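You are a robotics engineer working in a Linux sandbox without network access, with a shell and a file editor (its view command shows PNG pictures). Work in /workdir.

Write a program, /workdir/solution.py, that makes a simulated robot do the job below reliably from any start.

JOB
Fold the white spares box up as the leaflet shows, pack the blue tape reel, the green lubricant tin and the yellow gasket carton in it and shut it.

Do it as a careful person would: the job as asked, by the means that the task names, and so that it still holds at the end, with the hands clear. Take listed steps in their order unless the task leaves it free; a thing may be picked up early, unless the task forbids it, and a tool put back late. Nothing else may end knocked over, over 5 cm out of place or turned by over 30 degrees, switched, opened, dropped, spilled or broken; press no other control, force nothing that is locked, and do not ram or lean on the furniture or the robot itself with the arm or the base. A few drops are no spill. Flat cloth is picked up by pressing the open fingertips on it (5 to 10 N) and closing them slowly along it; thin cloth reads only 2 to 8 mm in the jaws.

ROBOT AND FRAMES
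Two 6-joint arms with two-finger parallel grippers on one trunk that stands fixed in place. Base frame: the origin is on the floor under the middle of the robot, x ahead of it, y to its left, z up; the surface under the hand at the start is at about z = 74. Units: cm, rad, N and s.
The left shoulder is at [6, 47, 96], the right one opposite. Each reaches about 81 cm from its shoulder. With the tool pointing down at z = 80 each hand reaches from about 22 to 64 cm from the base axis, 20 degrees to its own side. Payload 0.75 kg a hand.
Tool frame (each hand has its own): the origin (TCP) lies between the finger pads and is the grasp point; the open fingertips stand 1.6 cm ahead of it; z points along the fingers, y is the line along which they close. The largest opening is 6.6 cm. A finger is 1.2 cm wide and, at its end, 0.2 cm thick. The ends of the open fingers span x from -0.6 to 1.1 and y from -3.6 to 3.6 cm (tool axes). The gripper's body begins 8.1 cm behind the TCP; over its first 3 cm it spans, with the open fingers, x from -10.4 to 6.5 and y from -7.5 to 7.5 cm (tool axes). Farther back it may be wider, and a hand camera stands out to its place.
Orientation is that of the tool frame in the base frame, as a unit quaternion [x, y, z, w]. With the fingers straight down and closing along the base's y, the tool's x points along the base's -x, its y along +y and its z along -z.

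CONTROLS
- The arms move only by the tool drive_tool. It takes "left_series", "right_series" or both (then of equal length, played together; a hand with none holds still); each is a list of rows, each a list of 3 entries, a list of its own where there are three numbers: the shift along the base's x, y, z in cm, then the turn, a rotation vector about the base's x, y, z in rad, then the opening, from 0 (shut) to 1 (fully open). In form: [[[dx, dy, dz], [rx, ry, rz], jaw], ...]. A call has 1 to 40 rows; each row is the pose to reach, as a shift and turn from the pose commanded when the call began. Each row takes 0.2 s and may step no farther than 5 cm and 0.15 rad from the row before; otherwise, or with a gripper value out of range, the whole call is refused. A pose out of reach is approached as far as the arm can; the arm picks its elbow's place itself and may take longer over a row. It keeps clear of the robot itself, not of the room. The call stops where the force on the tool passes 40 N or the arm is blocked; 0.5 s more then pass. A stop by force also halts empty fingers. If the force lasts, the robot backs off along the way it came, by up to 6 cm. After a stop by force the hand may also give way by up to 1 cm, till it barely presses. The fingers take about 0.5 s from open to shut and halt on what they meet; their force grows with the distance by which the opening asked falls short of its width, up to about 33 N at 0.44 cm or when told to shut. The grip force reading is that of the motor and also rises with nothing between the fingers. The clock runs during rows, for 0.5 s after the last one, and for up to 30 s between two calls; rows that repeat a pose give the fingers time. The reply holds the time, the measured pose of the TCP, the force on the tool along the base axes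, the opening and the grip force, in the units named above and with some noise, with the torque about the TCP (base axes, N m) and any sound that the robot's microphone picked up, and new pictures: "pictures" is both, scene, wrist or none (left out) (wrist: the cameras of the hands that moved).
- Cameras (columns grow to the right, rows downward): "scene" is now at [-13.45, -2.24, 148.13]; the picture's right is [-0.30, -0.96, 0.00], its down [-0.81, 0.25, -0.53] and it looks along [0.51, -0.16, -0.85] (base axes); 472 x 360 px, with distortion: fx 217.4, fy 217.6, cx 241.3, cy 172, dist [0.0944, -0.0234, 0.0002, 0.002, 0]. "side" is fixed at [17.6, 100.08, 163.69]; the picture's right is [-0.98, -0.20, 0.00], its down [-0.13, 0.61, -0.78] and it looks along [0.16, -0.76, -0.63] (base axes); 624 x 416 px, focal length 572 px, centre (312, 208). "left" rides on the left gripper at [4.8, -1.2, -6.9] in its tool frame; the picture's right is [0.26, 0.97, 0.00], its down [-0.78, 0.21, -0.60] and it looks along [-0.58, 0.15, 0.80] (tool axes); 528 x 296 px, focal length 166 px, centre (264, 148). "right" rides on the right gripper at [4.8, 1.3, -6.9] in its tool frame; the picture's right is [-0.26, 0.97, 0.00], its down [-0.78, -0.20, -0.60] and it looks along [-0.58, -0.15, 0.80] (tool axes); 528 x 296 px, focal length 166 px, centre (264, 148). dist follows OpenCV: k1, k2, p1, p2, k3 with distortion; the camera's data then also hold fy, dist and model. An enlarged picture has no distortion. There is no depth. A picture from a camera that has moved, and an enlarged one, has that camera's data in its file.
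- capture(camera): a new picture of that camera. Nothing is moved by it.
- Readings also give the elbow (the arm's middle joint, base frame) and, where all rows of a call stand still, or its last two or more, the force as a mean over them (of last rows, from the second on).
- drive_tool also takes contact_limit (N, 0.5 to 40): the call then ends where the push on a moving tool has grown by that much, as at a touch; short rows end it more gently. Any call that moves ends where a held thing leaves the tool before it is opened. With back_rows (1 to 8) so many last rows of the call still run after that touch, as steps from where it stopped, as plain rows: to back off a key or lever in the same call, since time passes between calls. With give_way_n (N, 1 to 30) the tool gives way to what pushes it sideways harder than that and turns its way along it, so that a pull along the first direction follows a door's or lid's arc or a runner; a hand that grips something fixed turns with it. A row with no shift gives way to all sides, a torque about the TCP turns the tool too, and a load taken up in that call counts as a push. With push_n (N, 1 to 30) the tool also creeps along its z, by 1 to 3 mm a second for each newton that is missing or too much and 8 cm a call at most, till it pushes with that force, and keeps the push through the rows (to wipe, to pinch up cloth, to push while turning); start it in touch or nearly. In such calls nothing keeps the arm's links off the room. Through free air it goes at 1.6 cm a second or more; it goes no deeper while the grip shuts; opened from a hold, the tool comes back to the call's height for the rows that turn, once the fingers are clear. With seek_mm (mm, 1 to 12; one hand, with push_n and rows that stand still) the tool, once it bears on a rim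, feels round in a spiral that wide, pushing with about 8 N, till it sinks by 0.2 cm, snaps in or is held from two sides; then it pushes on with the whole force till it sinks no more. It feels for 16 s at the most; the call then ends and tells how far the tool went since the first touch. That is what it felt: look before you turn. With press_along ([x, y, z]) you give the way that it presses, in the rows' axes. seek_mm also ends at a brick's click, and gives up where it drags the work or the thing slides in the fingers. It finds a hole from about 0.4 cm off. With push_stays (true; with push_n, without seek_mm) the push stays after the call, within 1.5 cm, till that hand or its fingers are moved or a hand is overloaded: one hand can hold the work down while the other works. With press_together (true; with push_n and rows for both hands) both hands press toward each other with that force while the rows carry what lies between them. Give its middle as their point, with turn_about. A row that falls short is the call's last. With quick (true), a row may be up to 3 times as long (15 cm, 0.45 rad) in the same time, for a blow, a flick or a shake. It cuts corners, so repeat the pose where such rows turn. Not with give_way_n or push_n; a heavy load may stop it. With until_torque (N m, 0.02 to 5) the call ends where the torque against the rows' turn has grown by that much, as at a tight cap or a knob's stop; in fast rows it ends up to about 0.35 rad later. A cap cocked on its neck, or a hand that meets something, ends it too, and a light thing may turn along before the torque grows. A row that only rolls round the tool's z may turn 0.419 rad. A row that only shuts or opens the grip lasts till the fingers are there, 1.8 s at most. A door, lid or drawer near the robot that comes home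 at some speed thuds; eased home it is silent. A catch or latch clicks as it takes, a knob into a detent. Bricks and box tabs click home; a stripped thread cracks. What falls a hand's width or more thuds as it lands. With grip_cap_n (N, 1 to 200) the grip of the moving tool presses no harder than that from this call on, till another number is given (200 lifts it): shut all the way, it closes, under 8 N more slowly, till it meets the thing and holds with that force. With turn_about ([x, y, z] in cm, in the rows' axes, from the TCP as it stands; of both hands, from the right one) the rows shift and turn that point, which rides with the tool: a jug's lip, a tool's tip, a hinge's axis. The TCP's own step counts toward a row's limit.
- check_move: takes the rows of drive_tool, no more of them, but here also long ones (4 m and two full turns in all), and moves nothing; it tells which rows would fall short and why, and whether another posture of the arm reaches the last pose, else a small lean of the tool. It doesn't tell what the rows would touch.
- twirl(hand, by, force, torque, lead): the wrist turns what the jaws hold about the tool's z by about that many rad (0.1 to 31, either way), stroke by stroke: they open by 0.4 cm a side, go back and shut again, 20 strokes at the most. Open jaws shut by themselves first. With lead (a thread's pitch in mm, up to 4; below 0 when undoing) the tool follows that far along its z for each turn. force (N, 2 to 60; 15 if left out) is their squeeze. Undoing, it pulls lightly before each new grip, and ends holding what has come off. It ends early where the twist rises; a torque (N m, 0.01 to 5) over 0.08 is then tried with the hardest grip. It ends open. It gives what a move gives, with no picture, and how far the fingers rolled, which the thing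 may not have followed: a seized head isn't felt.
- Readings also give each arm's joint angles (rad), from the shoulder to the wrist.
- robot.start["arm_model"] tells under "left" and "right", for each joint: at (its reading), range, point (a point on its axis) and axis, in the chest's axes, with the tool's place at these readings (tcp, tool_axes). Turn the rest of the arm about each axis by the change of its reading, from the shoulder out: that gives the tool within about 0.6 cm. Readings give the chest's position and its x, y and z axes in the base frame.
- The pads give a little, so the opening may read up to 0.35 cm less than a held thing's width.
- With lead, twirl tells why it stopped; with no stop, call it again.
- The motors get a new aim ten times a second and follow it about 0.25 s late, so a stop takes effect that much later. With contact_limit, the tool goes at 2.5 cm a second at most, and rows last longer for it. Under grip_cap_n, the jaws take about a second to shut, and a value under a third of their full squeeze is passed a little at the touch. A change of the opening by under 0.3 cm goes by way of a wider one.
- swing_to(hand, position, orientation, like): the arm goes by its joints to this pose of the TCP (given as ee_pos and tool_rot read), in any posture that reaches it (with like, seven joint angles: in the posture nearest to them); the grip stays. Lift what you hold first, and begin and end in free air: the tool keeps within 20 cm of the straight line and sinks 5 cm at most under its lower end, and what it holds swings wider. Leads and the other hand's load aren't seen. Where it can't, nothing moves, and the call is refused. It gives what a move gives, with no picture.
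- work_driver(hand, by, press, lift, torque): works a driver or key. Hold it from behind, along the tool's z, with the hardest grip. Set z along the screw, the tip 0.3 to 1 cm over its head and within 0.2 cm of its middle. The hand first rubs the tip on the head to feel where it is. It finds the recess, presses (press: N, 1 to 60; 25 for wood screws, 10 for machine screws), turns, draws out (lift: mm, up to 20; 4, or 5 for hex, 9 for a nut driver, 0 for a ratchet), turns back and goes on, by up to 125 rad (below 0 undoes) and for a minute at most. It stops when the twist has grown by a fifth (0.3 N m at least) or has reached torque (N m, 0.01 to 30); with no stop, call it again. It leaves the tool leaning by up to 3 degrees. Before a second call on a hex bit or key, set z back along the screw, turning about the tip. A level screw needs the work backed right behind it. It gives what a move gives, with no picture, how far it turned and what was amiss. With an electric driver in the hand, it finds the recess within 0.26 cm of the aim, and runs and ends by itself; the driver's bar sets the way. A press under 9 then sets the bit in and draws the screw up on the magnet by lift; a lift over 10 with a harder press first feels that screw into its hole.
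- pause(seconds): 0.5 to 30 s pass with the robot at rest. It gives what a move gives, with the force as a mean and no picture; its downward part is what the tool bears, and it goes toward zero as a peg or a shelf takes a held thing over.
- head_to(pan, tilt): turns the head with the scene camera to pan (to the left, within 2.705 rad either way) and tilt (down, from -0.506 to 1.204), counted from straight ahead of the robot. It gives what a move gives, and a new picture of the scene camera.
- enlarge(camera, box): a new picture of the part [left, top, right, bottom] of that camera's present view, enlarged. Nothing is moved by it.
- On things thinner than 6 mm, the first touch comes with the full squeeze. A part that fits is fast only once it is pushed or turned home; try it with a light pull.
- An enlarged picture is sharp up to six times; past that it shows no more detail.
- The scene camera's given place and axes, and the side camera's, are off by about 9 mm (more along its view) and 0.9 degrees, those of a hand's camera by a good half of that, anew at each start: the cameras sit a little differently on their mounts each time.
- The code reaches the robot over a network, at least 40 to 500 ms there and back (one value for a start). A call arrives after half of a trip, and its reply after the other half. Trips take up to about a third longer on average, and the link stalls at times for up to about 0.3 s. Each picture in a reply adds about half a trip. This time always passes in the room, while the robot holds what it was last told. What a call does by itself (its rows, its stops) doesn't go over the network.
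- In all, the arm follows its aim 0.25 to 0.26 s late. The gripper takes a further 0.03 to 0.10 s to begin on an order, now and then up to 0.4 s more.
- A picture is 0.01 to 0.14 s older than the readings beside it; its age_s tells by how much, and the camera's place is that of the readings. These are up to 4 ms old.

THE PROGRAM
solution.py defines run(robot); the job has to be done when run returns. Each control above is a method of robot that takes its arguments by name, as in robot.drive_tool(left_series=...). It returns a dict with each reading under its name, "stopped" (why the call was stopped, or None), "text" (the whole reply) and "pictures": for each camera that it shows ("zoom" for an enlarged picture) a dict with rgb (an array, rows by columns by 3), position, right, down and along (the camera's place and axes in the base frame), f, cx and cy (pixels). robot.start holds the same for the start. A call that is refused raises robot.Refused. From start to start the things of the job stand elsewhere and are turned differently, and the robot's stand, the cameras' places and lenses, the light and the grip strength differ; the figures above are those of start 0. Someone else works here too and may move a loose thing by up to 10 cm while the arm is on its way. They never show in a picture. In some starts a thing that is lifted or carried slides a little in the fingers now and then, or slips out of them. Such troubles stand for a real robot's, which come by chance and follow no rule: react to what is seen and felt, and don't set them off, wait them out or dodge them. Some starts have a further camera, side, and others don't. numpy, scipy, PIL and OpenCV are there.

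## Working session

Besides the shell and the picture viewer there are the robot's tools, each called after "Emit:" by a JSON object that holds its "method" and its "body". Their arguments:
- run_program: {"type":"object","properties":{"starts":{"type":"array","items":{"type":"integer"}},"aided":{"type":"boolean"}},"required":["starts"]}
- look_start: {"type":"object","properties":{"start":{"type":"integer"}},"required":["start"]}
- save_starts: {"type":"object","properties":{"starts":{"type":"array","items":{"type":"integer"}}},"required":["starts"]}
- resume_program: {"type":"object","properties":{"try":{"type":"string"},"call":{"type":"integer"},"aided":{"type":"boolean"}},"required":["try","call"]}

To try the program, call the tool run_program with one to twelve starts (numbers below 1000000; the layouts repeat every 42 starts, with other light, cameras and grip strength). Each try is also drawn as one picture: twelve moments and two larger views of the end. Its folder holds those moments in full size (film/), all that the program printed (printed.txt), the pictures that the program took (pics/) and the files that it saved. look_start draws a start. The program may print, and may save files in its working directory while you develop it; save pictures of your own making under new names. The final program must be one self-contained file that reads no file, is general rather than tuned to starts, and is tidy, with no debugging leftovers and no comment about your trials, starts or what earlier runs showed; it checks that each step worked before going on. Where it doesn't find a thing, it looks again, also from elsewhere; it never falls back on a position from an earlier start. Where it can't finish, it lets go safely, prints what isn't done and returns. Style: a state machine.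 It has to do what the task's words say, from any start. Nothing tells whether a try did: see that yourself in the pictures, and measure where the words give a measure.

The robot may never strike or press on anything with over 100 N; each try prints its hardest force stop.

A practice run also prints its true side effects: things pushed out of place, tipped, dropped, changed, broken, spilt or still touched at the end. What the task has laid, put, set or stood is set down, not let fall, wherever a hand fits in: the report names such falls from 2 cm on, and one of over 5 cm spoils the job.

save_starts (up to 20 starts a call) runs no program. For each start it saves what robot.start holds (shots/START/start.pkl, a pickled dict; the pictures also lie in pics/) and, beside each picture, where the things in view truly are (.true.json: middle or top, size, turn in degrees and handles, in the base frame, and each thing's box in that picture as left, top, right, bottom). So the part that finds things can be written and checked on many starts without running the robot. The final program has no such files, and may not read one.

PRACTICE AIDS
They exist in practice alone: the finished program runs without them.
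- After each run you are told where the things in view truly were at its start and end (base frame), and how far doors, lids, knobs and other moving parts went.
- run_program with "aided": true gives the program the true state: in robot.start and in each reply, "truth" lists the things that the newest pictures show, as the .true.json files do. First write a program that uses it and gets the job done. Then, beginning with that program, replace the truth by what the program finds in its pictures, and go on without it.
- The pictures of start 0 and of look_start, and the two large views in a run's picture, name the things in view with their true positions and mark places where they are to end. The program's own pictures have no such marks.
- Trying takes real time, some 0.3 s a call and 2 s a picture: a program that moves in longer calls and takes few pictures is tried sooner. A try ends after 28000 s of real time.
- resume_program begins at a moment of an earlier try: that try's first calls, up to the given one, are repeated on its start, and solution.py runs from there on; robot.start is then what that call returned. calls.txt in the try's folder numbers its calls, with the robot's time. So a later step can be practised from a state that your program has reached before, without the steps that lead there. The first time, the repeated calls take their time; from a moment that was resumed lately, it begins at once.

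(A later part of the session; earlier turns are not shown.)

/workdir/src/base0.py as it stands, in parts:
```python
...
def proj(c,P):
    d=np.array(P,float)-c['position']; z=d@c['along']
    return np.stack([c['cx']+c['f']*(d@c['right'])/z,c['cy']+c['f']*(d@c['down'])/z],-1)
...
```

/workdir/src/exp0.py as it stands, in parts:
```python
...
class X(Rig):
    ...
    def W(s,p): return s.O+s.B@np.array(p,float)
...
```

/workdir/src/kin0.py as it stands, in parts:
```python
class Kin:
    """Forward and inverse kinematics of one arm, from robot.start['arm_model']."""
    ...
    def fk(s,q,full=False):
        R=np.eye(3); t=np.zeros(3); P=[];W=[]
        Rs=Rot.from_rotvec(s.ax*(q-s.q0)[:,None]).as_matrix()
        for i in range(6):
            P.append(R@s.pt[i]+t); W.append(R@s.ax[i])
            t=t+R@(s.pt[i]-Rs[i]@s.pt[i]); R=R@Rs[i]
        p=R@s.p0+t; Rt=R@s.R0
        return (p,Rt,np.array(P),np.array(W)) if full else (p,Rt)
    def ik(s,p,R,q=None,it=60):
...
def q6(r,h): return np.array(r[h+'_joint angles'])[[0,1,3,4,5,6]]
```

```bash
cd /workdir; cat > src/vision.py <<'E'
# ---------------------------------------------------------------- the card model
# Box frame: origin on the table under the middle of the base, u to the right, v toward the lid, w up.
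CARD = 0.28


def mirror(points):
    return [(-u, v) for u, v in points][::-1]


def both(points):
    return points + mirror(points)


_SIDE = [(9.15, -5.57), (13.52, -5.57), (13.52, 5.57), (9.15, 5.57)]
_EAR_B = [(9.42, 5.57), (13.37, 5.57), (13.37, 8.55), (12.32, 10.56), (9.42, 10.56)]
_EAR_F = [(9.42, -5.57), (9.42, -11.09), (12.32, -11.09), (13.37, -9.1), (13.37, -5.57)]
_WING = [(8.7, 10.8), (9.3, 10.9), (10.0, 11.3), (11.0, 12.45), (12.25, 14.6), (12.25, 18.92), (8.7, 20.27)]
# name: (parent, a point of the crease, its axis, outline)
PANELS = {
    'base': (None, (0, 0), (1, 0), both([(9.15, -5.91), (9.15, 5.91)])),
    'sideR': ('base', (9.15, 0), (0, -1), _SIDE),
    'sideL': ('base', (-9.15, 0), (0, 1), mirror(_SIDE)),
    'earBR': ('sideR', (11, 5.57), (1, 0), _EAR_B),
    'earBL': ('sideL', (-11, 5.57), (1, 0), mirror(_EAR_B)),
    'earFR': ('sideR', (11, -5.57), (-1, 0), _EAR_F),
    'earFL': ('sideL', (-11, -5.57), (-1, 0), mirror(_EAR_F)),
    'front': ('base', (0, -5.91), (-1, 0), both([(9.3, -10.22), (9.3, -5.91)])),
    'top': ('front', (0, -10.22), (-1, 0), both([(8.9, -10.88), (8.9, -10.22)])),
    'inner': ('top', (0, -10.88), (-1, 0), both([(8.7, -14.92), (8.9, -10.88)])),
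    'back': ('base', (0, 5.91), (1, 0), both([(9.15, 5.91), (9.15, 10.22)])),
    'lid': ('back', (0, 10.22), (1, 0), both([(8.8, 10.22), (8.8, 21.0)])),
    'wingR': ('lid', (8.7, 15), (0, -1), _WING),
    'wingL': ('lid', (-8.7, 15), (0, 1), mirror(_WING)),
    'flap': ('lid', (0, 21.0), (1, 0), both([(8.2, 21.0), (7.1, 24.45)])),
}
NAMES = list(PANELS)
HINGES = NAMES[1:]


def lineage(name):
    return [] if name == 'base' else lineage(PANELS[name][0]) + [name]


def panel_frames(angles):
    """For each panel the turn and shift that carry its flat points to the folded box (angles in degrees)."""
    frames = {'base': (np.eye(3), np.zeros(3))}
    for name in HINGES:
        parent, point, axis, _ = PANELS[name]
        R0, t0 = frames[parent]
        pivot = np.array([*point, CARD / 2])
        R = turn(np.array([*axis, 0.0]) * np.radians(angles.get(name, 0.0)))
        frames[name] = (R0 @ R, t0 + R0 @ (pivot - R @ pivot))
    return frames


def folded(angles, name, u, v, w=CARD / 2):
    R, t = panel_frames(angles)[name]
    return R @ np.array([u, v, w]) + t


def _outline_samples(spacing=0.5):
    rows = []
    for k, name in enumerate(NAMES):
        poly = np.array(PANELS[name][3], float)
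        for a, b in zip(poly, np.roll(poly, -1, 0)):
            length = np.linalg.norm(b - a)
            n = int(length / spacing)
            for s in (np.arange(n) + 0.5) / max(n, 1):
                p, d = a + s * (b - a), (b - a) / length
                if name == 'inner' and p[1] < -14.9 and 3.1 < abs(p[0]) < 6.9:
                    if not 3.7 < abs(p[0]) < 6.3:
                        continue
                    p = p - [0, 0.33]
                rows.append([k, *p, *d])
    return np.array(rows)


def _half_planes(name):
    poly = cv2.convexHull(np.array(PANELS[name][3], np.float32))[:, 0].astype(float)
    d = np.roll(poly, -1, 0) - poly
    normal = np.c_[d[:, 1], -d[:, 0]] / np.linalg.norm(d, axis=1)[:, None]
    return normal, np.sum(normal * poly, 1)


SAMPLES = _outline_samples()
HALF_PLANES = [_half_planes(name) for name in NAMES]
MOVED_BY = np.array([[h in lineage(name) for h in HINGES] for name in NAMES])


def ray_hits(frames, eye, points):
    """Per point and panel, where the ray from the eye meets it (1 is at the point); inf where it misses."""
    out = np.full((len(points), len(NAMES)), np.inf)
    for k, name in enumerate(NAMES):
        R, t = frames[name]
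        e, d = R.T @ (eye - t), (points - eye) @ R
        s = (CARD / 2 - e[2]) / np.where(np.abs(d[:, 2]) < 1e-9, 1e-9, d[:, 2])
        normal, offset = HALF_PLANES[k]
        inside = np.all((e[:2] + s[:, None] * d[:, :2]) @ normal.T < offset + 0.05, 1) & (s > 0)
        out[inside, k] = s[inside]
    return out


# ---------------------------------------------------------------- cameras
class View:
    """A picture with its camera. A fit may move the camera about `pivot`, as far as `slack` (cm, rad) allows."""

    def __init__(self, pic, slack=(1e-3, 1e-5), pivot=None):
        self.rgb = np.asarray(pic['rgb'])
        self.R = Rot.from_matrix(np.c_[pic['right'], pic['down'], pic['along']]).as_matrix()
        self.eye = np.array(pic['position'], float)
        self.f = np.array([pic['f'], pic.get('fy', pic['f'])])
        self.c = np.array([pic['cx'], pic['cy']]) - 0.5
        self.dist = pic.get('dist')
        self.slack = slack
        self.pivot = self.eye.copy() if pivot is None else np.array(pivot, float)
        self.twist = np.zeros(6)
        self.hidden = None
        log = np.log(self.rgb.astype(np.float32) + 6)
        self.light = cv2.GaussianBlur((log[..., 1] + log[..., 2]) / 2, (0, 0), 0.7)
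        self.brown = cv2.GaussianBlur(log[..., 0] - log[..., 2], (0, 0), 1.0)

    def pose(self):
        R = turn(self.twist[3:])
        return R @ self.R, self.pivot + self.twist[:3] + R @ (self.eye - self.pivot)

    def project(self, points):
        R, eye = self.pose()
        d = (np.asarray(points, float) - eye) @ R
        z = np.maximum(d[..., 2], 1e-3)
        x, y = d[..., 0] / z, d[..., 1] / z
        if self.dist is not None:
            k1, k2, p1, p2, k3 = self.dist
            r = np.minimum(x * x + y * y, 3.0)
            g = 1 + r * (k1 + r * (k2 + r * k3))
            x, y = x * g + 2 * p1 * x * y + p2 * (r + 2 * x * x), y * g + p1 * (r + 2 * y * y) + 2 * p2 * x * y
        return np.stack([x, y], -1) * self.f + self.c

    def sample(self, image, px):
        px = px.astype(np.float32)
        return cv2.remap(image, px[..., 0], px[..., 1], cv2.INTER_LINEAR, borderMode=cv2.BORDER_REPLICATE)

    def inside(self, px, margin=2):
        h, w = self.rgb.shape[:2]
        return (px[..., 0] > margin) & (px[..., 0] < w - 1 - margin) & (px[..., 1] > margin) & (px[..., 1] < h - 1 - margin)


class Box:
    """Where the box is (R, origin) and how far each crease is folded (degrees)."""

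    def __init__(self, origin, yaw, angles=None):
        self.origin = np.array(origin, float)
        self.R = turn([0, 0, yaw])
        self.angles = {h: 0.0 for h in HINGES}
        self.angles.update(angles or {})

    def copy(self):
        other = Box(self.origin, 0, self.angles)
        other.R = self.R.copy()
        return other

    @property
    def yaw(self):
        return np.arctan2(self.R[1, 0], self.R[0, 0])

    def world(self, p):
        return np.asarray(p, float) @ self.R.T + self.origin

    def local(self, p):
        return (np.asarray(p, float) - self.origin) @ self.R


def visible_edges(box, view):
    """The outline points that the view shows: panel, place, pixel, outward pixel normal, and whether table lies beyond."""
    frames = panel_frames(box.angles)
    eye = box.local(view.pose()[1])
    k = SAMPLES[:, 0].astype(int)
    R = np.array([frames[n][0] for n in NAMES])[k]
    t = np.array([frames[n][1] for n in NAMES])[k]
    mid = np.einsum('nij,nj->ni', R, np.c_[SAMPLES[:, 1:3], np.full(len(k), CARD / 2)]) + t
    along = np.einsum('nij,nj->ni', R[:, :, :2], SAMPLES[:, 3:5])
    ray = eye - mid
    ray /= np.linalg.norm(ray, axis=1)[:, None]
    facing = np.sum(R[:, :, 2] * ray, 1)
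    point = mid + R[:, :, 2] * (np.sign(facing) * CARD / 2)[:, None]
    out = np.cross(along, ray) * np.sign(facing)[:, None]
    out /= np.linalg.norm(out, axis=1)[:, None] + 1e-9
    rows = np.arange(len(k))
    span = np.linalg.norm(eye - mid, axis=1)
    hits = ray_hits(frames, eye, mid - 0.1 * out)
    hits[rows, k] = np.inf
    seen = (hits.min(1) > 1 - 0.12 / span) & (np.abs(facing) > 0.15)
    beyond = (ray_hits(frames, eye, mid + 0.45 * out).min(1) - 1) * span
    near = (ray_hits(frames, eye, mid + 0.15 * out).min(1) - 1) * span
    table = np.isinf(beyond) & np.isinf(near)
    seen &= table | (np.minimum(beyond, near) > 1.2)
    world = box.world(point)
    px = view.project(world)
    normal = view.project(box.world(point + 0.05 * out)) - px
    tangent = view.project(box.world(point + 0.05 * along)) - px
    tangent /= np.linalg.norm(tangent, axis=1)[:, None] + 1e-9
    normal -= tangent * np.sum(normal * tangent, 1)[:, None]
    normal /= np.linalg.norm(normal, axis=1)[:, None] + 1e-9
    seen &= view.inside(px) & ((world - view.pose()[1]) @ view.pose()[0][:, 2] > 2)
    if view.hidden is not None:
        seen &= view.sample(view.hidden, px[None])[0] < 0.5
    return k[seen], world[seen], px[seen], normal[seen], table[seen]


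def edge_scores(view, px, normal, table, steps):
    """How much each step along the normal looks like the card's edge (0 to 1)."""
    pad = 4
    s = np.arange(steps[0] - pad, steps[-1] + pad + 1)
    line = px[:, None] + s[None, :, None] * normal[:, None]
    light, brown = view.sample(view.light, line), view.sample(view.brown, line)
    n = len(steps)

    def at(a, d):
        return a[:, pad + d:pad + d + n]

    drop = at(light, -1) - at(light, 1)
    wide = at(light, -3) - at(light, 3)
    browner = np.maximum(at(brown, 3), at(brown, 4)) - at(brown, -3)
    on_table = np.clip(wide / 0.4, 0, 1) * np.clip((browner - 0.08) / 0.15, 0, 1) * np.clip(drop / 0.3, 0, 1)
    pale = np.minimum(at(light, -4), at(light, 4)) > np.percentile(view.light[::4, ::4], 97) - 0.95
    on_card = 0.6 * np.clip((np.abs(drop) - 0.02) / 0.1, 0, 1) * pale * (np.abs(browner) < 0.25)
    strength = np.where(table[:, None], drop, np.abs(drop))
    left, right = np.roll(strength, 1, 1), np.roll(strength, -1, 1)
    peak = (strength >= left) & (strength > right)
    peak[:, [0, -1]] = False
    shift = np.clip(0.5 * (left - right) / np.minimum(left + right - 2 * strength, -1e-6), -0.5, 0.5)
    score = np.where(table[:, None], on_table, on_card) * peak * view.inside(line[:, pad:pad + n])
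    return score, steps + shift


def fit(box, views, pose_slack=(1e-3, 1e-3, 1e-3, 1e-5, 1e-5, 1e-5), angle_slack=None, reach=1.5, rounds=14):
    """Moves the box, its creases and the cameras till the model's edges lie on those in the pictures.

    Returns the share of the edge points that found an edge, their number, and the covariance of the unknowns."""
    free = list(angle_slack or {})
    nb = 6 + len(free)
    sigma = np.concatenate([pose_slack, np.radians([angle_slack[h] for h in free])]
                           + [np.repeat(v.slack, 3) if len(v.slack) == 2 else v.slack for v in views])
    x = np.concatenate([np.zeros(nb)] + [v.twist for v in views])
    columns = [HINGES.index(h) for h in free]
    for step in range(rounds):
        width = max(reach * 0.68 ** step, 0.03)
        H, g = np.diag(1 / sigma ** 2), -x / sigma ** 2
        frames = panel_frames(box.angles)
        found = total = 0
        for i, view in enumerate(views):
            k, world, px, normal, table = visible_edges(box, view)
            if len(k) == 0:
                continue
            grad = np.stack([np.sum((view.project(world + 0.01 * e) - px) * normal, 1) for e in np.eye(3)], 1) / 0.01
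            spread = np.maximum(width * np.linalg.norm(grad, axis=1), 0.7)
            far = int(min(3 * spread.max(), 70)) + 2
            score, offset = edge_scores(view, px, normal, table, np.arange(-far, far + 1))
            like = score * np.exp(-0.5 * (offset / spread[:, None]) ** 2)
            mass = like.sum(1)
            residual = (like * offset).sum(1) / (mass + 1e-9)
            weight = mass / (mass + 0.15) / (spread ** 2 + 0.5) * 0.4
            J = np.zeros((len(k), len(x)))
            J[:, :3], J[:, 3:6] = grad, np.cross(world - box.origin, grad)
            for j, h in enumerate(free):
                R, t = frames[h]
                pivot, axis = box.world(R @ [*PANELS[h][1], CARD / 2] + t), box.R @ R @ [*PANELS[h][2], 0]
                J[:, 6 + j] = np.cross(world - pivot, grad) @ axis * MOVED_BY[k, columns[j]]
            c = nb + 6 * i
            J[:, c:c + 3], J[:, c + 3:c + 6] = -grad, -np.cross(world - view.pivot - view.twist[:3], grad)
            H += J.T @ (J * weight[:, None])
            g += J.T @ (weight * residual)
            found += np.sum(mass > 0.2)
            total += len(k)
        d = np.linalg.solve(H, g)
        x += d
        box.origin = box.origin + d[:3]
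        box.R = turn(d[3:6]) @ box.R
        for j, h in enumerate(free):
            box.angles[h] += np.degrees(d[6 + j])
        for i, view in enumerate(views):
            view.twist = x[nb + 6 * i:nb + 6 * i + 6].copy()
    return found / max(total, 1), found, np.linalg.inv(H)
E
cat > tools/dev.py <<'E'
import numpy as np, pickle, os, time, glob, cv2, sys
from scipy.spatial.transform import Rotation as Rot
exec(open('/workdir/src/base0.py').read());exec(open('/workdir/src/kin0.py').read())
def turn(v): return cv2.Rodrigues(np.array(v,float))[0]
exec(open('/workdir/src/vision.py').read())
def draw(box,view,sc=1.5):
    im=cv2.resize(view.rgb,None,fx=sc,fy=sc,interpolation=cv2.INTER_CUBIC)
    k,w,px,n,t=visible_edges(box,view)
    for p,tt in zip(px,t): cv2.circle(im,tuple(np.round(((p+.5)*sc-.5)*8).astype(int)),10,(255,0,0) if tt else (0,90,255),-1,cv2.LINE_AA,3)
    return im
def sheet(ims,n,out='/tmp/m.png'):
    H=max(i.shape[0] for i in ims);W=max(i.shape[1] for i in ims)
    o=np.zeros((H*((len(ims)+n-1)//n),W*n,3),np.uint8)
    for i,m in enumerate(ims): o[(i//n)*H:(i//n)*H+m.shape[0],(i%n)*W:(i%n)*W+m.shape[1]]=m
    cv2.imwrite(out,o[...,::-1])
def ld(f): return pickle.load(open(f,'rb'))
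E
cat > /tmp/c.py <<'E'
exec(open('/workdir/tools/dev.py').read())
res={}
for d,o,yaw in (('runs/009_start40',[36.4,8.9,74],-93),('runs/009_start34',[38.2,9.3,74],-92)):
    ims=[];res[d]=[]
    for f in sorted(glob.glob(d+'/c*.pkl')):
        r=ld(f);h=r['h'];p=np.array(r[h+'_ee_pos']);R=Rot.from_quat(r[h+'_tool_rot']).as_matrix()
        v=View(r['pictures'][h],(1.0,0.07),p); b=Box(o,np.radians(yaw)); t=time.time()
        s,n,C=fit(b,[v],reach=2.0,rounds=18)
        if '40' in d: print(h[0],r[h+'_gripper_width'],f'{s:.2f}',n,'dt',v.twist[:3],'dr tool',np.degrees(R.T@v.twist[3:]),'sd',np.sqrt(np.diag(C))[6:9],q6(r,h),f'{time.time()-t:.2f}')
        ims.append(draw(b,v,1)); r.pop('pictures'); res[d].append((r,v.twist,C[6:,6:],n))
    sheet(ims[:9],3)
pickle.dump(res,open('/tmp/cal.pkl','wb'))
E
python3 /tmp/c.py
```

```text
l 6.56 0.82 119 dt [-0.05 -0.79 -0.24] dr tool [ 0.53 -0.23 -2.27] sd [0.1  0.1  0.08] [ 1.03  0.67  1.26 -0.19  1.13 -0.03] 0.16
l 3.29 0.64 98 dt [-0.02 -0.51  0.11] dr tool [-0.12 -0.5  -2.27] sd [0.08 0.04 0.1 ] [ 0.53  0.61  1.61  0.5   0.76 -0.85] 0.19
l 0.0 0.60 94 dt [-0.23 -0.47 -0.1 ] dr tool [-0.35 -0.48 -2.35] sd [0.18 0.14 0.05] [ 0.71  0.31  1.93  0.28  0.5  -1.17] 0.19
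l 6.6 0.69 142 dt [-0.4  -0.34 -0.32] dr tool [ 0.27 -1.37 -1.35] sd [0.08 0.12 0.04] [ 0.76  0.85  0.9   0.08  1.74 -0.64] 0.19
l 3.29 0.65 82 dt [ 0.72 -0.06  0.03] dr tool [ 1.05  0.64 -2.21] sd [0.05 0.09 0.14] [0.76 1.06 0.73 0.24 1.14 1.22] 0.17
l 0.01 0.39 30 dt [ 0.29 -1.22 -0.05] dr tool [ 1.84  1.99 -0.61] sd [0.44 0.18 0.07] [ 0.84  1.07  0.82  0.39  1.66 -0.78] 0.18
l 6.58 0.75 101 dt [ 0.57 -0.1  -0.06] dr tool [ 0.75  0.82 -2.01] sd [0.06 0.12 0.04] [ 0.88  0.81  1.16 -0.23  1.11  1.45] 0.19
l 3.27 0.49 72 dt [ 0.44  0.23 -0.45] dr tool [ 1.21  0.62 -1.99] sd [0.29 0.38 0.38] [0.53 0.73 1.26 0.58 1.34 1.54] 0.18
l 0.0 0.39 71 dt [-0.15 -0.52 -0.07] dr tool [ 0.33 -1.   -1.91] sd [0.1  0.12 0.04] [ 0.72  0.58  1.46  0.29  1.2  -0.72] 0.18
l 6.57 0.64 85 dt [ 0.38 -0.39 -0.08] dr tool [ 0.94 -0.09 -2.1 ] sd [0.07 0.16 0.08] [0.65 0.76 1.31 0.19 1.01 0.4 ] 0.20
l 3.29 0.67 91 dt [ 0.55 -0.22  0.11] dr tool [ 0.25 -0.37 -2.31] sd [0.09 0.1  0.12] [ 0.53  0.59  1.76  0.77  0.66 -0.01] 0.18
l 0.02 0.55 89 dt [ 0.43 -0.35 -0.28] dr tool [ 1.07 -0.   -1.81] sd [0.15 0.18 0.17] [0.64 0.62 1.59 0.31 1.08 0.5 ] 0.18
l 6.57 0.81 102 dt [ 0.57 -0.24  0.19] dr tool [ 0.83  0.   -2.36] sd [0.07 0.24 0.06] [0.75 0.61 1.46 0.21 0.7  0.67] 0.17
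l 3.3 0.84 81 dt [ 0.18 -0.5   0.38] dr tool [ 0.65 -0.18 -2.41] sd [0.11 0.3  0.22] [ 0.9   0.61  1.56 -0.23  0.4   0.52] 0.17
l 0.01 0.67 105 dt [ 0.59 -0.51 -0.2 ] dr tool [ 0.74  0.09 -1.84] sd [0.1  0.13 0.1 ] [0.66 0.57 1.64 0.43 1.14 0.49] 0.18
l 6.58 0.58 112 dt [ 0.53  0.2  -0.23] dr tool [ 0.34  0.56 -2.03] sd [0.09 0.07 0.05] [ 0.95  0.59  1.34 -0.07  1.1   2.15] 0.19
l 3.31 0.62 72 dt [-0.24 -0.38 -0.24] dr tool [ 1.04 -0.65 -1.79] sd [0.12 0.39 0.12] [ 1.04  0.73  1.49 -0.67  0.8   0.3 ] 0.18
l 0.02 0.44 69 dt [ 0.56 -0.28 -0.51] dr tool [ 1.15  0.63 -1.15] sd [0.12 0.26 0.05] [ 0.99  0.89  0.92 -0.17  1.87  0.91] 0.18
l 6.6 0.71 74 dt [-0.32 -0.67 -0.13] dr tool [-0.03 -0.78 -2.42] sd [0.12 0.16 0.09] [ 0.86  0.94  0.9   0.03  1.24 -0.53] 0.13
l 3.32 0.62 89 dt [-0.34 -0.54 -0.32] dr tool [ 0.65 -0.56 -1.86] sd [0.05 0.11 0.07] [ 0.85  0.89  1.13 -0.18  1.3  -0.34] 0.17
l 0.01 0.48 60 dt [ 0.39 -0.2   0.04] dr tool [ 0.94  0.68 -2.1 ] sd [0.27 0.31 0.07] [ 0.93  0.61  1.71 -0.57  0.65  1.55] 0.17
l 6.6 0.64 75 dt [-0.42 -0.55 -0.25] dr tool [-0.05 -0.92 -2.03] sd [0.13 0.11 0.04] [ 0.88  0.9   0.95 -0.03  1.3  -0.73] 0.17
r 6.62 0.75 119 dt [ 0.22 -0.88  0.94] dr tool [-4.45  5.   -1.18] sd [0.15 0.12 0.16] [1.   1.02 0.72 0.02 1.52 0.9 ] 0.20
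r 3.3 0.63 85 dt [ 0.18 -1.51 -0.13] dr tool [2.63 4.51 2.08] sd [0.14 0.26 0.09] [ 1.11  1.06  0.6  -0.44  1.05  1.88] 0.17
r 0.0 0.42 60 dt [ 0.47 -1.51  0.33] dr tool [1.24 3.39 3.5 ] sd [0.09 0.12 0.07] [ 1.1   0.86  1.23 -0.15  0.63  1.94] 0.19
r 6.6 0.60 56 dt [-0.73 -0.44  0.56] dr tool [ 4.43  2.13 -1.74] sd [0.19 0.18 0.06] [ 0.97  1.17  0.52 -0.05  1.55  2.08] 0.16
r 3.28 0.49 52 dt [-0.45 -1.02  0.68] dr tool [ 4.45  5.85 -0.53] sd [0.36 0.17 0.15] [1.   1.12 0.52 0.01 1.54 2.18] 0.14
r 0.04 0.50 90 dt [-0.15 -1.17  0.26] dr tool [3.58 3.11 2.2 ] sd [0.1  0.11 0.03] [ 1.06  0.98  0.78 -0.15  0.93  2.4 ] 0.13
r 6.59 0.77 91 dt [-0.26 -0.85  0.75] dr tool [1.94 4.96 0.99] sd [0.12 0.14 0.08] [0.86 0.93 0.87 0.07 1.16 1.93] 0.18
r 3.25 0.58 87 dt [ 1.17 -1.05  0.98] dr tool [-4.    0.9   2.97] sd [0.18 0.13 0.13] [0.91 0.89 1.12 0.3  0.78 0.39] 0.17
r 0.0 0.44 46 dt [-0.08 -0.64  0.94] dr tool [2.13 5.07 0.97] sd [0.31 0.22 0.17] [0.98 0.83 1.1  0.06 1.18 1.8 ] 0.17
r 6.57 0.73 103 dt [ 0.48 -0.91  1.09] dr tool [-1.3   4.84  2.02] sd [0.09 0.08 0.06] [0.78 0.79 1.24 0.49 0.89 1.45] 0.17
r 3.28 0.52 86 dt [ 0.24 -0.9   0.94] dr tool [-3.91  3.11  1.64] sd [0.36 0.22 0.17] [1.01 0.89 0.96 0.05 1.09 0.73] 0.18
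r 0.01 0.34 45 dt [ 0.22 -0.51  1.6 ] dr tool [-4.34  3.65 -0.26] sd [0.46 0.46 0.45] [0.88 1.08 0.78 0.45 1.3  0.76] 0.18
r 6.56 0.72 123 dt [ 0.61 -0.9   0.96] dr tool [-5.65  2.38  0.46] sd [0.1  0.1  0.06] [1.02 1.06 0.69 0.09 1.28 0.54] 0.18
r 3.28 0.53 59 dt [-0.44 -0.25  1.3 ] dr tool [ 3.96  4.02 -2.02] sd [0.36 0.16 0.13] [ 0.96  1.11  0.51 -0.02  1.54  2.33] 0.18
r 0.0 0.47 66 dt [ 1.24 -0.73  0.88] dr tool [-4.77  0.35  2.62] sd [0.1  0.13 0.04] [1.1  1.03 0.84 0.01 0.95 0.17] 0.13
r 6.56 0.70 128 dt [ 0.46 -1.14  1.1 ] dr tool [-3.09  5.86 -0.43] sd [0.07 0.07 0.03] [1.06 1.24 0.34 0.13 1.46 1.18] 0.19
r 3.29 0.58 76 dt [0.93 0.24 1.53] dr tool [ 0.36 -3.93  3.27] sd [0.46 0.61 0.11] [ 0.89  0.87  1.01  0.28  0.86 -1.31] 0.16
r 0.0 0.28 52 dt [-3.02  0.66  1.23] dr tool [ 0.44  3.22 -1.54] sd [0.19 0.14 0.04] [ 1.15  1.    0.87 -0.2   1.11  0.68] 0.17
r 6.59 0.68 104 dt [ 0.   -1.18  0.51] dr tool [-2.26  6.01 -0.21] sd [0.18 0.14 0.07] [ 1.16  1.16  0.55 -0.28  1.41  1.18] 0.18
r 3.3 0.57 77 dt [ 1.35 -0.62  0.9 ] dr tool [-0.5   0.59  5.25] sd [0.31 0.45 0.17] [ 1.05  0.73  1.43 -0.39  0.37 -0.29] 0.17
r 0.0 0.39 58 dt [ 1.39 -0.07  2.06] dr tool [ 4.36 -2.98  2.4 ] sd [0.05 0.07 0.07] [ 0.75  1.    0.97  0.69  0.81 -2.31] 0.13
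r 6.53 0.58 102 dt [ 2.61 -3.13  0.83] dr tool [ 5.08 -8.18 -0.4 ] sd [0.46 0.09 0.09] [ 0.76  0.78  1.5   1.13  0.74 -2.24] 0.20
```

View /tmp/m.png

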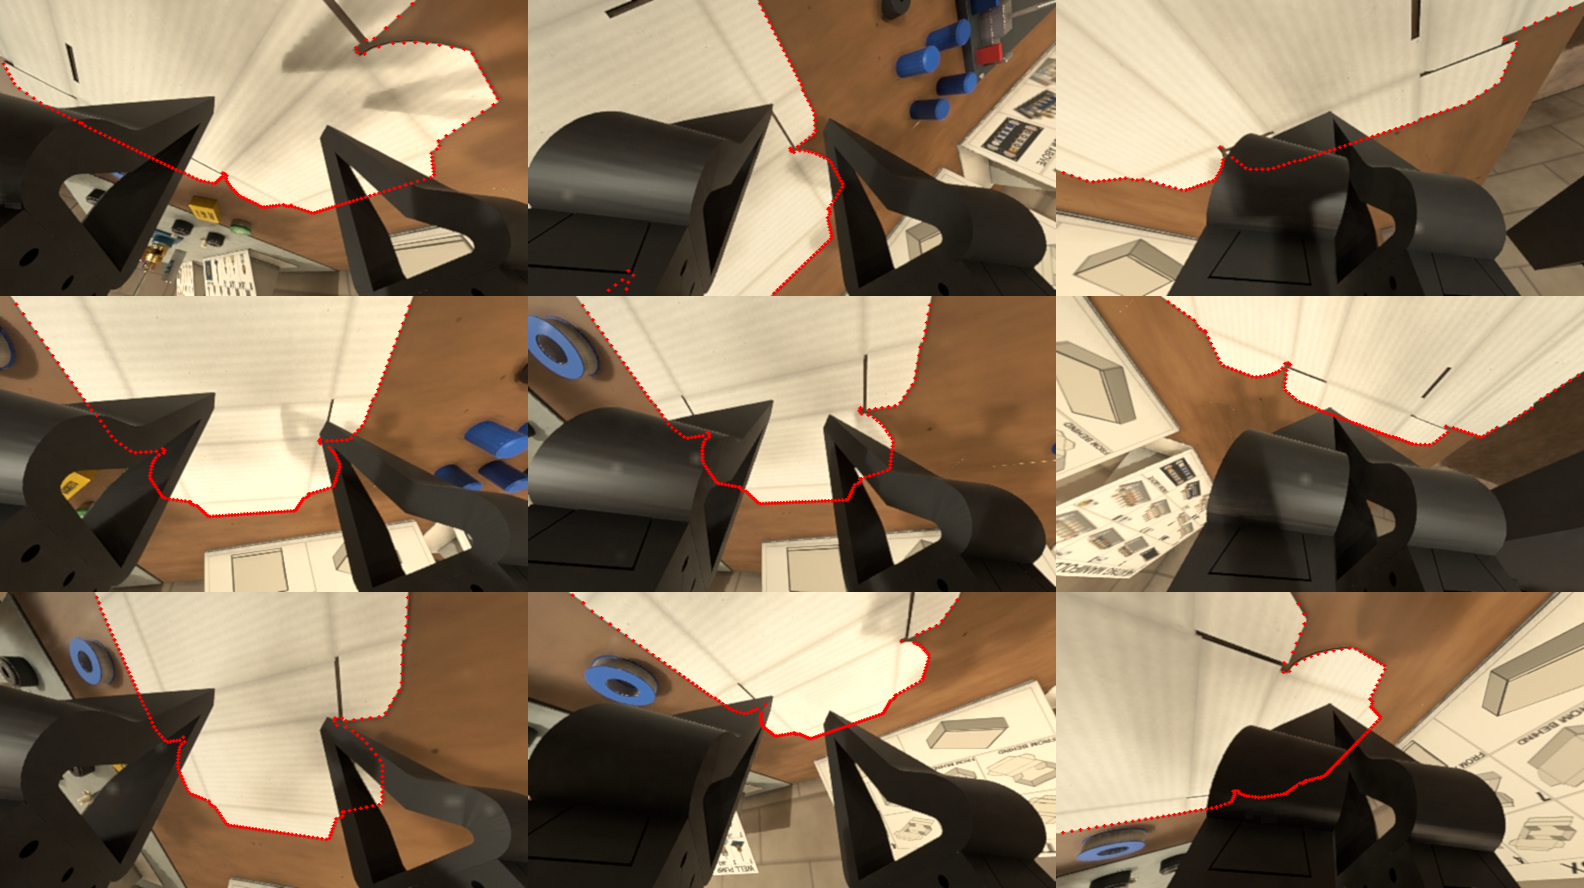

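```bash
cd /workdir; cat > /tmp/c2.py <<'E'
exec(open('/workdir/tools/dev.py').read())
res=ld('/tmp/cal.pkl')
for d in res:
    st=ld(d+'/start.pkl')
    for h in ('left','right'):
        K=Kin(st,h); rows=[x for x in res[d] if x[0]['h']==h]
        for mode in ('off','grav','grav+play'):
            Js=[];ys=[];Ws=[]
            for r,tw,C,n in rows:
                q=q6(r,h); p,R,P,W=K.fk(q,True)
                J=np.r_[np.cross(W,p-P).T,W.T]
                Jc=np.zeros((6,6)); Jc[:3,:3]=R; Jc[3:,3:]=R
                # gravity torque: point masses
                ms=[(0.8,(P[1]+P[2])/2,1),(0.7,(P[2]+P[4])/2,3),(0.9,p-12*R[:,2],5)]
                tau=np.array([sum(m*np.cross(c-P[j],[0,0,-9.8])@W[j]/100 for m,c,l in ms if l>=j) for j in range(6)])
                qc,_=K.ik(*r['cmd'],q)
                cols=[J,Jc]; sg=[np.full(6,0.05),np.r_[[0.4]*3,[0.008]*3]]
                if mode!='off': cols.append(J*tau); sg.append(np.full(6,0.01))
                if mode=='grav+play': cols.append(J*np.tanh(tau/0.05)); sg.append(np.full(6,0.01)); cols.append(J*np.tanh((qc-q)/0.002)); sg.append(np.full(6,0.01))
                Js.append(np.hstack(cols)); ys.append(tw); Ws.append(np.linalg.inv(C+np.diag([0.05**2]*3+[0.002**2]*3)))
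            sg=np.concatenate(sg); w=np.ones(len(Js))
            for it in range(10):
                H=np.diag(1/sg**2)+sum(k*J.T@W@J for J,W,k in zip(Js,Ws,w)); x=np.linalg.solve(H,sum(k*J.T@W@y for J,W,y,k in zip(Js,Ws,ys,w)))
                e=np.array([y-J@x for J,y in zip(Js,ys)]); m=np.array([a@W@a for a,W in zip(e,Ws)]); w=1/(1+m/10)
            print(d[-2:],h,mode,'med|e|',np.median(np.abs(e[:,:3]),0),np.degrees(np.median(np.abs(e[:,3:]),0)),'chi',np.median(m).round(1))
            print('      off',np.degrees(x[:6]),'cam',x[6:9],np.degrees(x[9:12]),np.degrees(x[12:]))
E
python3 /tmp/c2.py
```

```text
40 left off med|e| [0.06 0.07 0.05] [0.19 0.14 0.11] chi 2.9
      off [-0.14 -0.31  0.6   0.55 -0.84  1.6 ] cam [-0.49 -0.36  0.16] [ 0.16  0.13 -0.04] []
40 left grav med|e| [0.06 0.06 0.05] [0.18 0.14 0.1 ] chi 2.7
      off [-0.13 -0.51  0.74  0.56 -0.83  1.61] cam [-0.49 -0.36  0.19] [ 0.16  0.14 -0.04] [ 0.    0.02 -0.04  0.21  0.04  0.  ]
40 left grav+play med|e| [0.05 0.06 0.05] [0.2  0.13 0.1 ] chi 2.6
      off [-0.14 -0.45  0.61  0.54 -0.86  1.61] cam [-0.48 -0.36  0.2 ] [ 0.15  0.17 -0.04] [ 0.    0.02 -0.    0.21 -0.04  0.    0.   -0.02  0.02  0.    0.02  0.02  0.01 -0.02 -0.01 -0.05  0.03 -0.  ]
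40 right off med|e| [0.18 0.13 0.08] [0.36 0.3  0.38] chi 12.0
      off [-2.15 -0.79  0.52  6.38  0.23 -3.44] cam [-0.3  -0.81 -0.34] [-0.11 -0.01 -0.09] []
40 right grav med|e| [0.16 0.13 0.08] [0.32 0.32 0.36] chi 9.6
      off [-2.18 -0.14  0.22  6.46  0.45 -3.48] cam [-0.29 -0.78 -0.33] [-0.11 -0.11 -0.09] [ 0.   -0.07  0.05  0.78 -0.74  0.  ]
40 right grav+play med|e| [0.11 0.16 0.08] [0.42 0.34 0.26] chi 7.0
      off [-2.16  0.04 -0.54  6.45  0.43 -3.4 ] cam [-0.25 -0.77 -0.31] [-0.01 -0.01 -0.09] [ 0.   -0.09  0.26  0.4  -0.47  0.    0.    0.   -0.02  0.16 -0.05  0.01  0.02 -0.03 -0.07 -0.13 -0.05  0.16]
34 left off med|e| [0.06 0.05 0.08] [0.24 0.11 0.18] chi 3.5
      off [-1.53  0.08 -0.08  3.76  1.    1.16] cam [-0.32 -0.27 -0.35] [-0.06 -0.22 -0.03] []
34 left grav med|e| [0.06 0.06 0.08] [0.24 0.08 0.17] chi 3.3
      off [-1.54  0.42 -0.2   3.78  1.02  1.14] cam [-0.31 -0.27 -0.37] [-0.05 -0.24 -0.03] [ 0.   -0.04  0.03  0.09 -0.28  0.  ]
34 left grav+play med|e| [0.04 0.05 0.07] [0.23 0.08 0.1 ] chi 2.3
      off [-1.53  0.59 -0.39  3.74  0.99  1.14] cam [-0.29 -0.27 -0.34] [-0.07 -0.22 -0.03] [ 0.   -0.07  0.09  0.04 -0.06  0.    0.    0.02 -0.02  0.03 -0.04  0.   -0.01  0.   -0.06 -0.08  0.    0.12]
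34 right off med|e| [0.06 0.1  0.05] [0.36 0.22 0.13] chi 3.2
      off [ 1.16  1.   -1.15 -3.78  0.69 -6.08] cam [ 0.87  0.3  -1.49] [-0.03  0.19 -0.16] []
34 right grav med|e| [0.05 0.1  0.05] [0.3  0.19 0.13] chi 2.5
      off [ 1.17  1.48 -0.64 -3.8   0.72 -6.06] cam [ 0.86  0.28 -1.42] [-0.06  0.21 -0.15] [ 0.   -0.06 -0.15  0.27  0.52  0.  ]
34 right grav+play med|e| [0.06 0.08 0.05] [0.3  0.18 0.14] chi 2.7
      off [ 1.16  1.33 -0.55 -3.76  0.69 -6.08] cam [ 0.82  0.3  -1.43] [-0.07  0.11 -0.16] [ 0.   -0.05 -0.15  0.16  0.42  0.    0.    0.05 -0.02  0.04  0.04  0.   -0.05 -0.   -0.    0.03  0.07 -0.02]
```

```bash
cd /workdir; cat > /tmp/c3.py <<'E'
exec(open('/workdir/tools/dev.py').read())
np.set_printoptions(precision=1)
for d in ('runs/009_start40','runs/009_start34'):
    st=ld(d+'/start.pkl'); H=ld(d+'/hist.pkl')
    for h in ('left','right'):
        K=Kin(st,h); prev=None; rows=[]
        for r,cmd in H:
            q=q6(r,h); qc,e=K.ik(*cmd[h],q)
            if prev is not None and np.abs(qc-prev).max()>0.01:
                p,R,P,W=K.fk(q,True); J=np.r_[np.cross(W,p-P).T/100,W.T]
                tau=J.T@np.r_[r.get(h+'_mean force',r[h+'_wrist_force']),r[h+'_ft_torque']]
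                ms=[(0.8,(P[1]+P[2])/2,1),(0.7,(P[2]+P[4])/2,3),(0.9,p-12*R[:,2],5)]
                tg=np.array([sum(m*np.cross(c-P[j],[0,0,-9.8])@W[j]/100 for m,c,l in ms if l>=j) for j in range(6)])
                rows.append((qc-q,qc-prev,tau,tg))
            prev=qc
        A=np.array(rows)
        if h=='left' and '40' in d:
            for a in A[:14]: print(a[0]*1000,np.sign(a[1]),a[2]*10,a[3])
        print(d,h)
        for j in range(6):
            m=np.abs(A[:,1,j])>0.03
            X=np.c_[np.sign(A[m,1,j]),A[m,3,j],np.ones(m.sum())]; c=np.linalg.lstsq(X,A[m,0,j],rcond=1e-3)[0]
            print('  j',j,'mrad fric,grav,const',c*1000,'res',round(np.std(A[m,0,j]-X@c)*1000,1),'kp',np.polyfit(A[:,0,j],A[:,2,j],1))
E
python3 /tmp/c3.py; grep -m3 -n "" runs/009_start40/calls.txt; sed -n 1,12p runs/008_start31/printed.txt
```

```text
[  3.5   9.9  -2.2 -35.4 -13.4  17.1] [-1.  1.  1. -1. -1. -1.] [ 1.8 -8.8 -3.6  0.8  1.1  0.8] [0.  8.1 3.5 0.1 0.1 0. ]
[ 10.8   9.9  -1.5 -25.8 -28.3  19. ] [-1. -1.  1.  1. -1. -1.] [ -1.1 -10.4  -7.9   1.4  -2.1   0.4] [ 0.   7.4  3.1 -0.2  0.1  0. ]
[ 14.8 -17.1  21.9 -30.7 -55.7  26.1] [ 1. -1.  1. -1. -1. -1.] [ -2.9   2.5 -14.2   1.4  -8.1   1.1] [ 0.   6.1  3.2 -0.1  0.3  0. ]
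[ 14.3  -9.3  14.6 -19.2 -35.5   8. ] [ 1.  1. -1. -1.  1.  1.] [ 0.6  8.3 20.6 -1.  15.1 -0.7] [ 0.   8.6  3.4 -0.1 -0.2 -0. ]
[  3.   41.8 -91.5   0.7  46.7   8.3] [-1.  1. -1.  1. -1.  1.] [ 3.   5.6 20.  -0.3 19.2 -0.2] [ 0.   9.4  3.7 -0.1  0.1 -0. ]
[  7.9  -4.9   6.2 -16.3 -32.7 -13.5] [ 1. -1.  1.  1.  1. -1.] [ 5.   4.3 15.2  0.1 13.5  0.7] [ 0.   8.9  3.2 -0.3 -0.3 -0. ]
[  0.3  24.3 -49.9  11.1  21.   -4.6] [ 1. -1.  1. -1. -1.  1.] [-4.5  6.5 21.7  0.4 15.2 -0.3] [0.  8.5 3.4 0.1 0.  0. ]
[ -6.9   1.  -23.   19.3  17.5 -10.6] [-1. -1.  1.  1.  1.  1.] [ -7.9   0.4 -19.6   1.2 -17.7  -0.6] [ 0.   8.1  3.3 -0.3 -0.2 -0. ]
[ 13.2 -22.5  11.6 -19.1 -35.2   2.9] [ 1. -1.  1. -1. -1. -1.] [ -6.4   0.1 -19.6   1.  -14.6   0.9] [ 0.   7.4  3.2 -0.2 -0.1 -0. ]
[  1.5  21.5 -40.7 -22.1  11.6  25.4] [-1.  1. -1. -1. -1.  1.] [ 4.1  5.1 21.2 -0.3 14.7 -0.4] [ 0.   8.2  3.3 -0.1  0.  -0. ]
[ -0.3  -3.8 -21.6 -28.5   0.7  17.8] [-1. -1.  1.  1. -1. -1.] [ -2.3   4.  -14.5   2.   -8.8  -0.1] [ 0.   7.   2.8 -0.2 -0.  -0. ]
[ 10.2  26.  -38.5 -17.6  12.5  18.4] [ 1.  1. -1. -1.  1.  1.] [ 2.2  2.7 18.1 -1.8 11.1 -0.7] [ 0.   7.2  2.9 -0.2 -0.1 -0. ]
[  9.4   0.9 -30.9 -17.4   9.4  24.2] [ 1. -1. -1. -1. -1.  1.] [-2.3  9.1 14.6 -1.6  7.2 -0.2] [ 0.   7.8  3.5 -0.1  0.2 -0. ]
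[ 10.2  17.3 -16.  -63.7   3.7  63. ] [ 1.  1.  1. -1. -1. -1.] [  0.2 -11.6 -10.8  -0.1  -3.6   0.2] [0.  7.8 3.4 0.1 0.4 0. ]
runs/009_start40 left
  j 0 mrad fric,grav,const [2.1 0.  6.4] res 6.9 kp [10.  -0.1]
  j 1 mrad fric,grav,const [8.6 0.2 6.6] res 13.9 kp [-0.3  0.2]
  j 2 mrad fric,grav,const [ 12.7   5.2 -38.5] res 22.8 kp [-24.7  -0.1]
  j 3 mrad fric,grav,const [  2.3 -11.9 -16.3] res 19.5 kp [-0.8 -0. ]
  j 4 mrad fric,grav,const [ -5.  -18.2  -5.9] res 24.7 kp [5.6 0.3]
  j 5 mrad fric,grav,const [-4.4 -0.  12.6] res 16.8 kp [ 0.7 -0. ]
runs/009_start40 right
  j 0 mrad fric,grav,const [  1.4   0.  -10.6] res 41.3 kp [ 1. -0.]
  j 1 mrad fric,grav,const [  7.1 -27.2 234.1] res 64.3 kp [1.4 0.7]
  j 2 mrad fric,grav,const [   2.6  215.  -810.9] res 113.1 kp [2.  0.7]
  j 3 mrad fric,grav,const [  55.9 1108.2   38.1] res 161.0 kp [-0. -0.]
  j 4 mrad fric,grav,const [ 33.6 641.  -11.2] res 146.2 kp [-2.2  0.7]
  j 5 mrad fric,grav,const [-48.1   0.  447.2] res 673.9 kp [-0. -0.]
runs/009_start34 left
  j 0 mrad fric,grav,const [2.  0.  1.1] res 5.8 kp [-9.7  0. ]
  j 1 mrad fric,grav,const [12.4 -1.4  9.5] res 7.0 kp [4.1 0.5]
  j 2 mrad fric,grav,const [  8.9   6.9 -34. ] res 12.7 kp [-72.5  -0.3]
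  j 3 mrad fric,grav,const [-1.5  1.1 -6.4] res 26.0 kp [-0.6 -0. ]
  j 4 mrad fric,grav,const [ 0.6  0.9 -2. ] res 11.8 kp [22.5  0.3]
  j 5 mrad fric,grav,const [-7.1  0.   1.8] res 22.5 kp [0.5 0. ]
runs/009_start34 right
  j 0 mrad fric,grav,const [ 4.8  0.  -2.7] res 5.8 kp [-8.7 -0. ]
  j 1 mrad fric,grav,const [12.3 -1.8  2.5] res 7.9 kp [11.3  0.5]
  j 2 mrad fric,grav,const [  7.2 -46.4 163.3] res 16.3 kp [-20.6  -0.2]
  j 3 mrad fric,grav,const [10.4 -5.6  7.7] res 19.4 kp [-0.9 -0. ]
  j 4 mrad fric,grav,const [ 8.4 36.2 -8.3] res 17.3 kp [-14.2  -0.1]
  j 5 mrad fric,grav,const [-7.  -0.  -4.2] res 14.3 kp [1.1 0. ]
1:1 3.2 s drive_tool
2:2 6.8 s drive_tool
3:3 10.0 s drive_tool
 left tip [-15.48  -0.14   2.96] cmd [-15.5  -0.    2. ] F [-0.22 -0.04  1.5 ] w 0.0  
 right tip [ 3.37 -0.06  2.05] cmd [3. 0. 2.] F [-0.93  1.1   1.4 ] w 0.0  
 left tip [-15.67  -0.01   1.8 ] cmd [-15.51   0.31   0.99] F [-1.72 -2.    2.5 ] w 0.0  
 right tip [2.89 0.01 1.96] cmd [2.26 0.3  2.4 ] F [ 4.16 -5.46  2.1 ] w 0.0  
   see [33.6, -0.5, 74.1] -74.0 0 {}
 right tip [2.93 0.02 1.55] cmd [2.26 0.3  1.9 ] F [ 4.13 -4.83  2.  ] w 0.0  
 right tip [ 2.9  -0.    1.08] cmd [2.26 0.3  1.4 ] F [ 2.81 -5.07  2.6 ] w 0.0  
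 right tip [2.85 0.05 0.65] cmd [2.26 0.3  0.9 ] F [ 2.78 -4.44  2.  ] w 0.0  
 right tip [2.84 0.02 0.29] cmd [2.26 0.3  0.4 ] F [ 3.92 -5.18  5.1 ] w 0.0  
 right tip [2.64 0.17 0.27] cmd [ 2.26  0.3  -0.1 ] F [ 4.51 -5.66  9.8 ] w 0.0  
 right tip [2.48 0.36 0.27] cmd [ 2.26  0.3  -0.6 ] F [ 5.76 -6.02 13.4 ] w 0.0  
 right tip [2.34 0.5  0.25] cmd [ 2.26  0.3  -1.1 ] F [ 7.64 -7.81 20.  ] w 0.0  
```

```bash
cd /workdir; cat > /tmp/c3.py <<'E'
exec(open('/workdir/tools/dev.py').read())
np.set_printoptions(precision=2)
for d in ('runs/009_start40',):
    st=ld(d+'/start.pkl'); H=ld(d+'/hist.pkl')
    t0=0
    for i,(r,cmd) in enumerate(H):
        h='left' if i<23 else 'right'
        p=np.array(r[h+'_ee_pos']);R=Rot.from_quat(r[h+'_tool_rot']).as_matrix()
        std=set(H[0][0].keys())
        print(h[0],round(r['time']-t0,1),p-cmd[h][0],np.degrees(Rot.from_matrix(R@cmd[h][1].T).as_rotvec()),r[h+'_wrist_force'],r['stopped'] or '',[l[:150] for l in r['text'].split('\n') if not l.startswith(('left','right','chest','head','time'))] or ''); t0=r['time']
print(H[5][0]['text'])
E
python3 /tmp/c3.py
```

```text
l 3.2 [0.02 0.03 0.  ] [0. 0. 0.] [0.1, -1.5, 1.4]  
l 3.6 [-0.44  0.02  0.36] [-0.46  1.67  0.02] [-0.1, -0.7, 1.5]  
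l 3.2 [-0.27  0.16  0.48] [-0.82  1.33 -0.13] [0.6, -0.5, 1.9]  
l 2.6 [-0.08  0.31 -0.46] [0.79 2.82 0.  ] [4.6, -4.9, -1.4]  
l 2.9 [-0.04  0.49  0.12] [0.25 2.12 0.36] [-6.5, 7.7, -0.6]  
l 4.8 [-0.24  0.68 -0.25] [ 0.23 -0.14  0.36] [-8.1, 6.7, 1.7]  
l 4.9 [-0.19  0.41  0.2 ] [0.86 2.03 0.7 ] [-5.5, 7.1, 1.5]  
l 5.2 [-0.23  0.68 -0.01] [ 0.4  -0.34 -0.18] [-3.9, 6.3, 1.4]  
l 3.2 [-0.38  0.3  -0.82] [ 1.54 -0.01  0.24] [6.7, -4.7, -2.8]  
l 5.6 [-0.2   0.43 -0.63] [0.77 2.72 0.62] [5.3, -4.8, -1.4]  
l 3.3 [-0.75  0.2   0.08] [-0.61  0.73 -0.68] [-5.7, 4.9, 1.7]  
l 2.2 [-0.72  0.11 -0.58] [-0.22  1.18  0.17] [4.6, -3.8, -2.7]  
l 2.1 [-0.4   0.56  0.32] [-0.78  0.32  0.38] [-4.3, 3.7, 0.9]  
l 2.8 [-0.29  0.76 -0.89] [ 0.35  0.98 -0.22] [-2.9, 2.7, 0.0]  
l 2.6 [-0.1   0.34  0.35] [-0.52  0.93 -0.31] [0.6, -0.3, 2.1]  
l 3.3 [-0.19  0.11  0.15] [-0.38  0.01  0.07] [0.9, -2.5, 0.2]  
l 3.4 [-0.23  0.62  0.01] [ 1.31 -0.6   0.12] [-4.0, 6.7, -0.5]  
l 5.5 [-0.21  0.52 -0.2 ] [-0.25  1.76  0.11] [1.1, -2.9, -0.9]  
l 3.5 [-0.43  0.3   0.19] [-0.33  0.24 -0.67] [-6.4, 8.9, 0.0]  
l 4.0 [-0.55  0.42 -0.08] [0.6  2.2  0.23] [-6.1, 6.7, 0.8]  
l 2.3 [-0.77  0.3  -0.86] [ 0.4   2.62 -0.27] [5.6, -6.1, -2.4]  
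l 4.0 [-0.12  0.76 -0.65] [ 0.39  0.21 -0.18] [4.4, -4.6, -2.6]  
l 4.5 [-0.14  0.73 -0.06] [0.63 2.16 0.81] [-6.1, 7.0, 1.0]  
r 5.5 [-0.01  0.05  0.45] [0.46 0.   0.  ] [0.5, 0.2, 0.3]  
r 6.3 [-0.08 -0.58 -0.3 ] [-0.22 -0.23 -0.14] [-6.6, -10.5, 1.0]  
r 3.2 [-0.12 -0.54 -0.75] [-1.2  -0.02 -0.35] [-5.1, -10.6, 1.7]  
r 2.6 [-0.51 -0.57 -1.73] [-2.14 -0.2  -0.28] [4.5, 8.4, -3.1]  
r 2.7 [-0.28 -0.28 -0.43] [-1.49 -0.29  0.39] [-6.6, -9.7, 0.9]  
r 2.2 [-0.29 -0.87 -2.18] [-3.35  0.45  0.22] [0.7, -0.6, -1.7]  
r 2.3 [-0.05 -0.66 -2.03] [-3.07  0.42 -0.62] [4.6, 8.4, -1.8]  
r 2.7 [-0.68 -0.24 -1.36] [-1.83  0.24 -0.12] [3.3, 4.9, -0.9]  
r 3.9 [ 0.01 -0.55 -0.45] [ 0.06  0.09 -0.36] [0.2, -0.4, 0.6]  
r 4.1 [-0.18 -0.74 -1.63] [-2.51  0.09 -0.11] [2.5, 4.7, -1.8]  
r 2.5 [-0.49 -0.35 -0.9 ] [-1.71 -0.06 -0.53] [2.6, 3.6, -1.2]  
r 3.5 [-0.22 -0.56 -0.44] [-0.39  0.43 -0.4 ] [-4.6, -9.1, 0.4]  
r 2.5 [-0.46 -0.51 -0.4 ] [-0.76 -0.22  0.05] [-7.6, -8.6, 0.8]  
r 2.6 [-0.5  -0.93 -2.25] [-1.83  1.57 -0.43] [0.8, -0.4, -2.3]  
r 4.6 [-0.42 -0.23 -0.38] [-2.26 -0.21  0.59] [-8.2, -10.9, 0.2]  
r 5.4 [ 0.03 -0.71 -0.63] [-0.55  0.69 -0.32] [-5.4, -9.7, 0.7]  
r 2.9 [-0.15  1.37 -2.3 ] [  5.33 -30.79  71.29] [-3.0, -3.9, 1.6]  
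r 5.4 [-0.41  1.13 -3.75] [  5.   -21.17  73.86] [4.3, 5.3, -2.8]  
r 3.9 [ 0.01  0.97 -2.36] [ -4.99 -19.88  74.75] [-3.5, -9.6, 1.1]  
r 2.4 [ 0.13  1.01 -2.37] [-16.26 -12.78  74.86] [-2.1, -5.8, 0.7]  
r 4.5 [-0.29  1.21 -3.52] [-17.27 -29.81  69.61] [2.0, 5.8, -3.8]  
r 3.1 [-0.5   1.29 -2.45] [  3.02 -31.68  70.41] [-8.3, -6.6, 2.4]  
r 2.6 [-0.1   1.06 -3.19] [ 22.41 -41.56  60.15] [4.9, 4.5, -3.5]  
time: 20.3
left_ee_pos: [48.82, 0.81, 80.27]
left_tool_rot: [-0.264, 0.952, -0.153, -0.033]
left_wrist_force: [-8.1, 6.7, 1.7]
left_mean force: [-7.07, 7.02, 1.69]
left_ft_torque: [0.0, 0.07, -0.04]
left_gripper_width: 3.29
left_finger_force: 0.0
left_joint angles: [0.756, 1.056, 0.0, 0.728, 0.237, 1.138, 1.22]
left_elbow: [27.21, 26.91, 105.67]
right_ee_pos: [25.03, -39.87, 105.42]
right_tool_rot: [0.0, 1.0, 0.003, 0.0]
right_wrist_force: [2.0, 1.4, 1.5]
right_mean force: [1.23, 1.02, 0.49]
right_ft_torque: [-0.06, 0.0, -0.04]
right_gripper_width: 6.62
right_finger_force: 0.0
right_joint angles: [0.353, -0.518, 0.0, 2.077, 0.005, 1.583, 0.351]
right_elbow: [-3.2, -50.25, 125.33]
left joints allow a turn about the tool's z of: [4.189, -1.745]
chest position: [-0.02, 0.01, 96.01]
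chest axes: [[1.0, 0.0, 0.0], [0.0, 1.0, 0.0], [0.0, 0.0, 1.0]]
head pan, tilt: [-0.003, 0.969]
```

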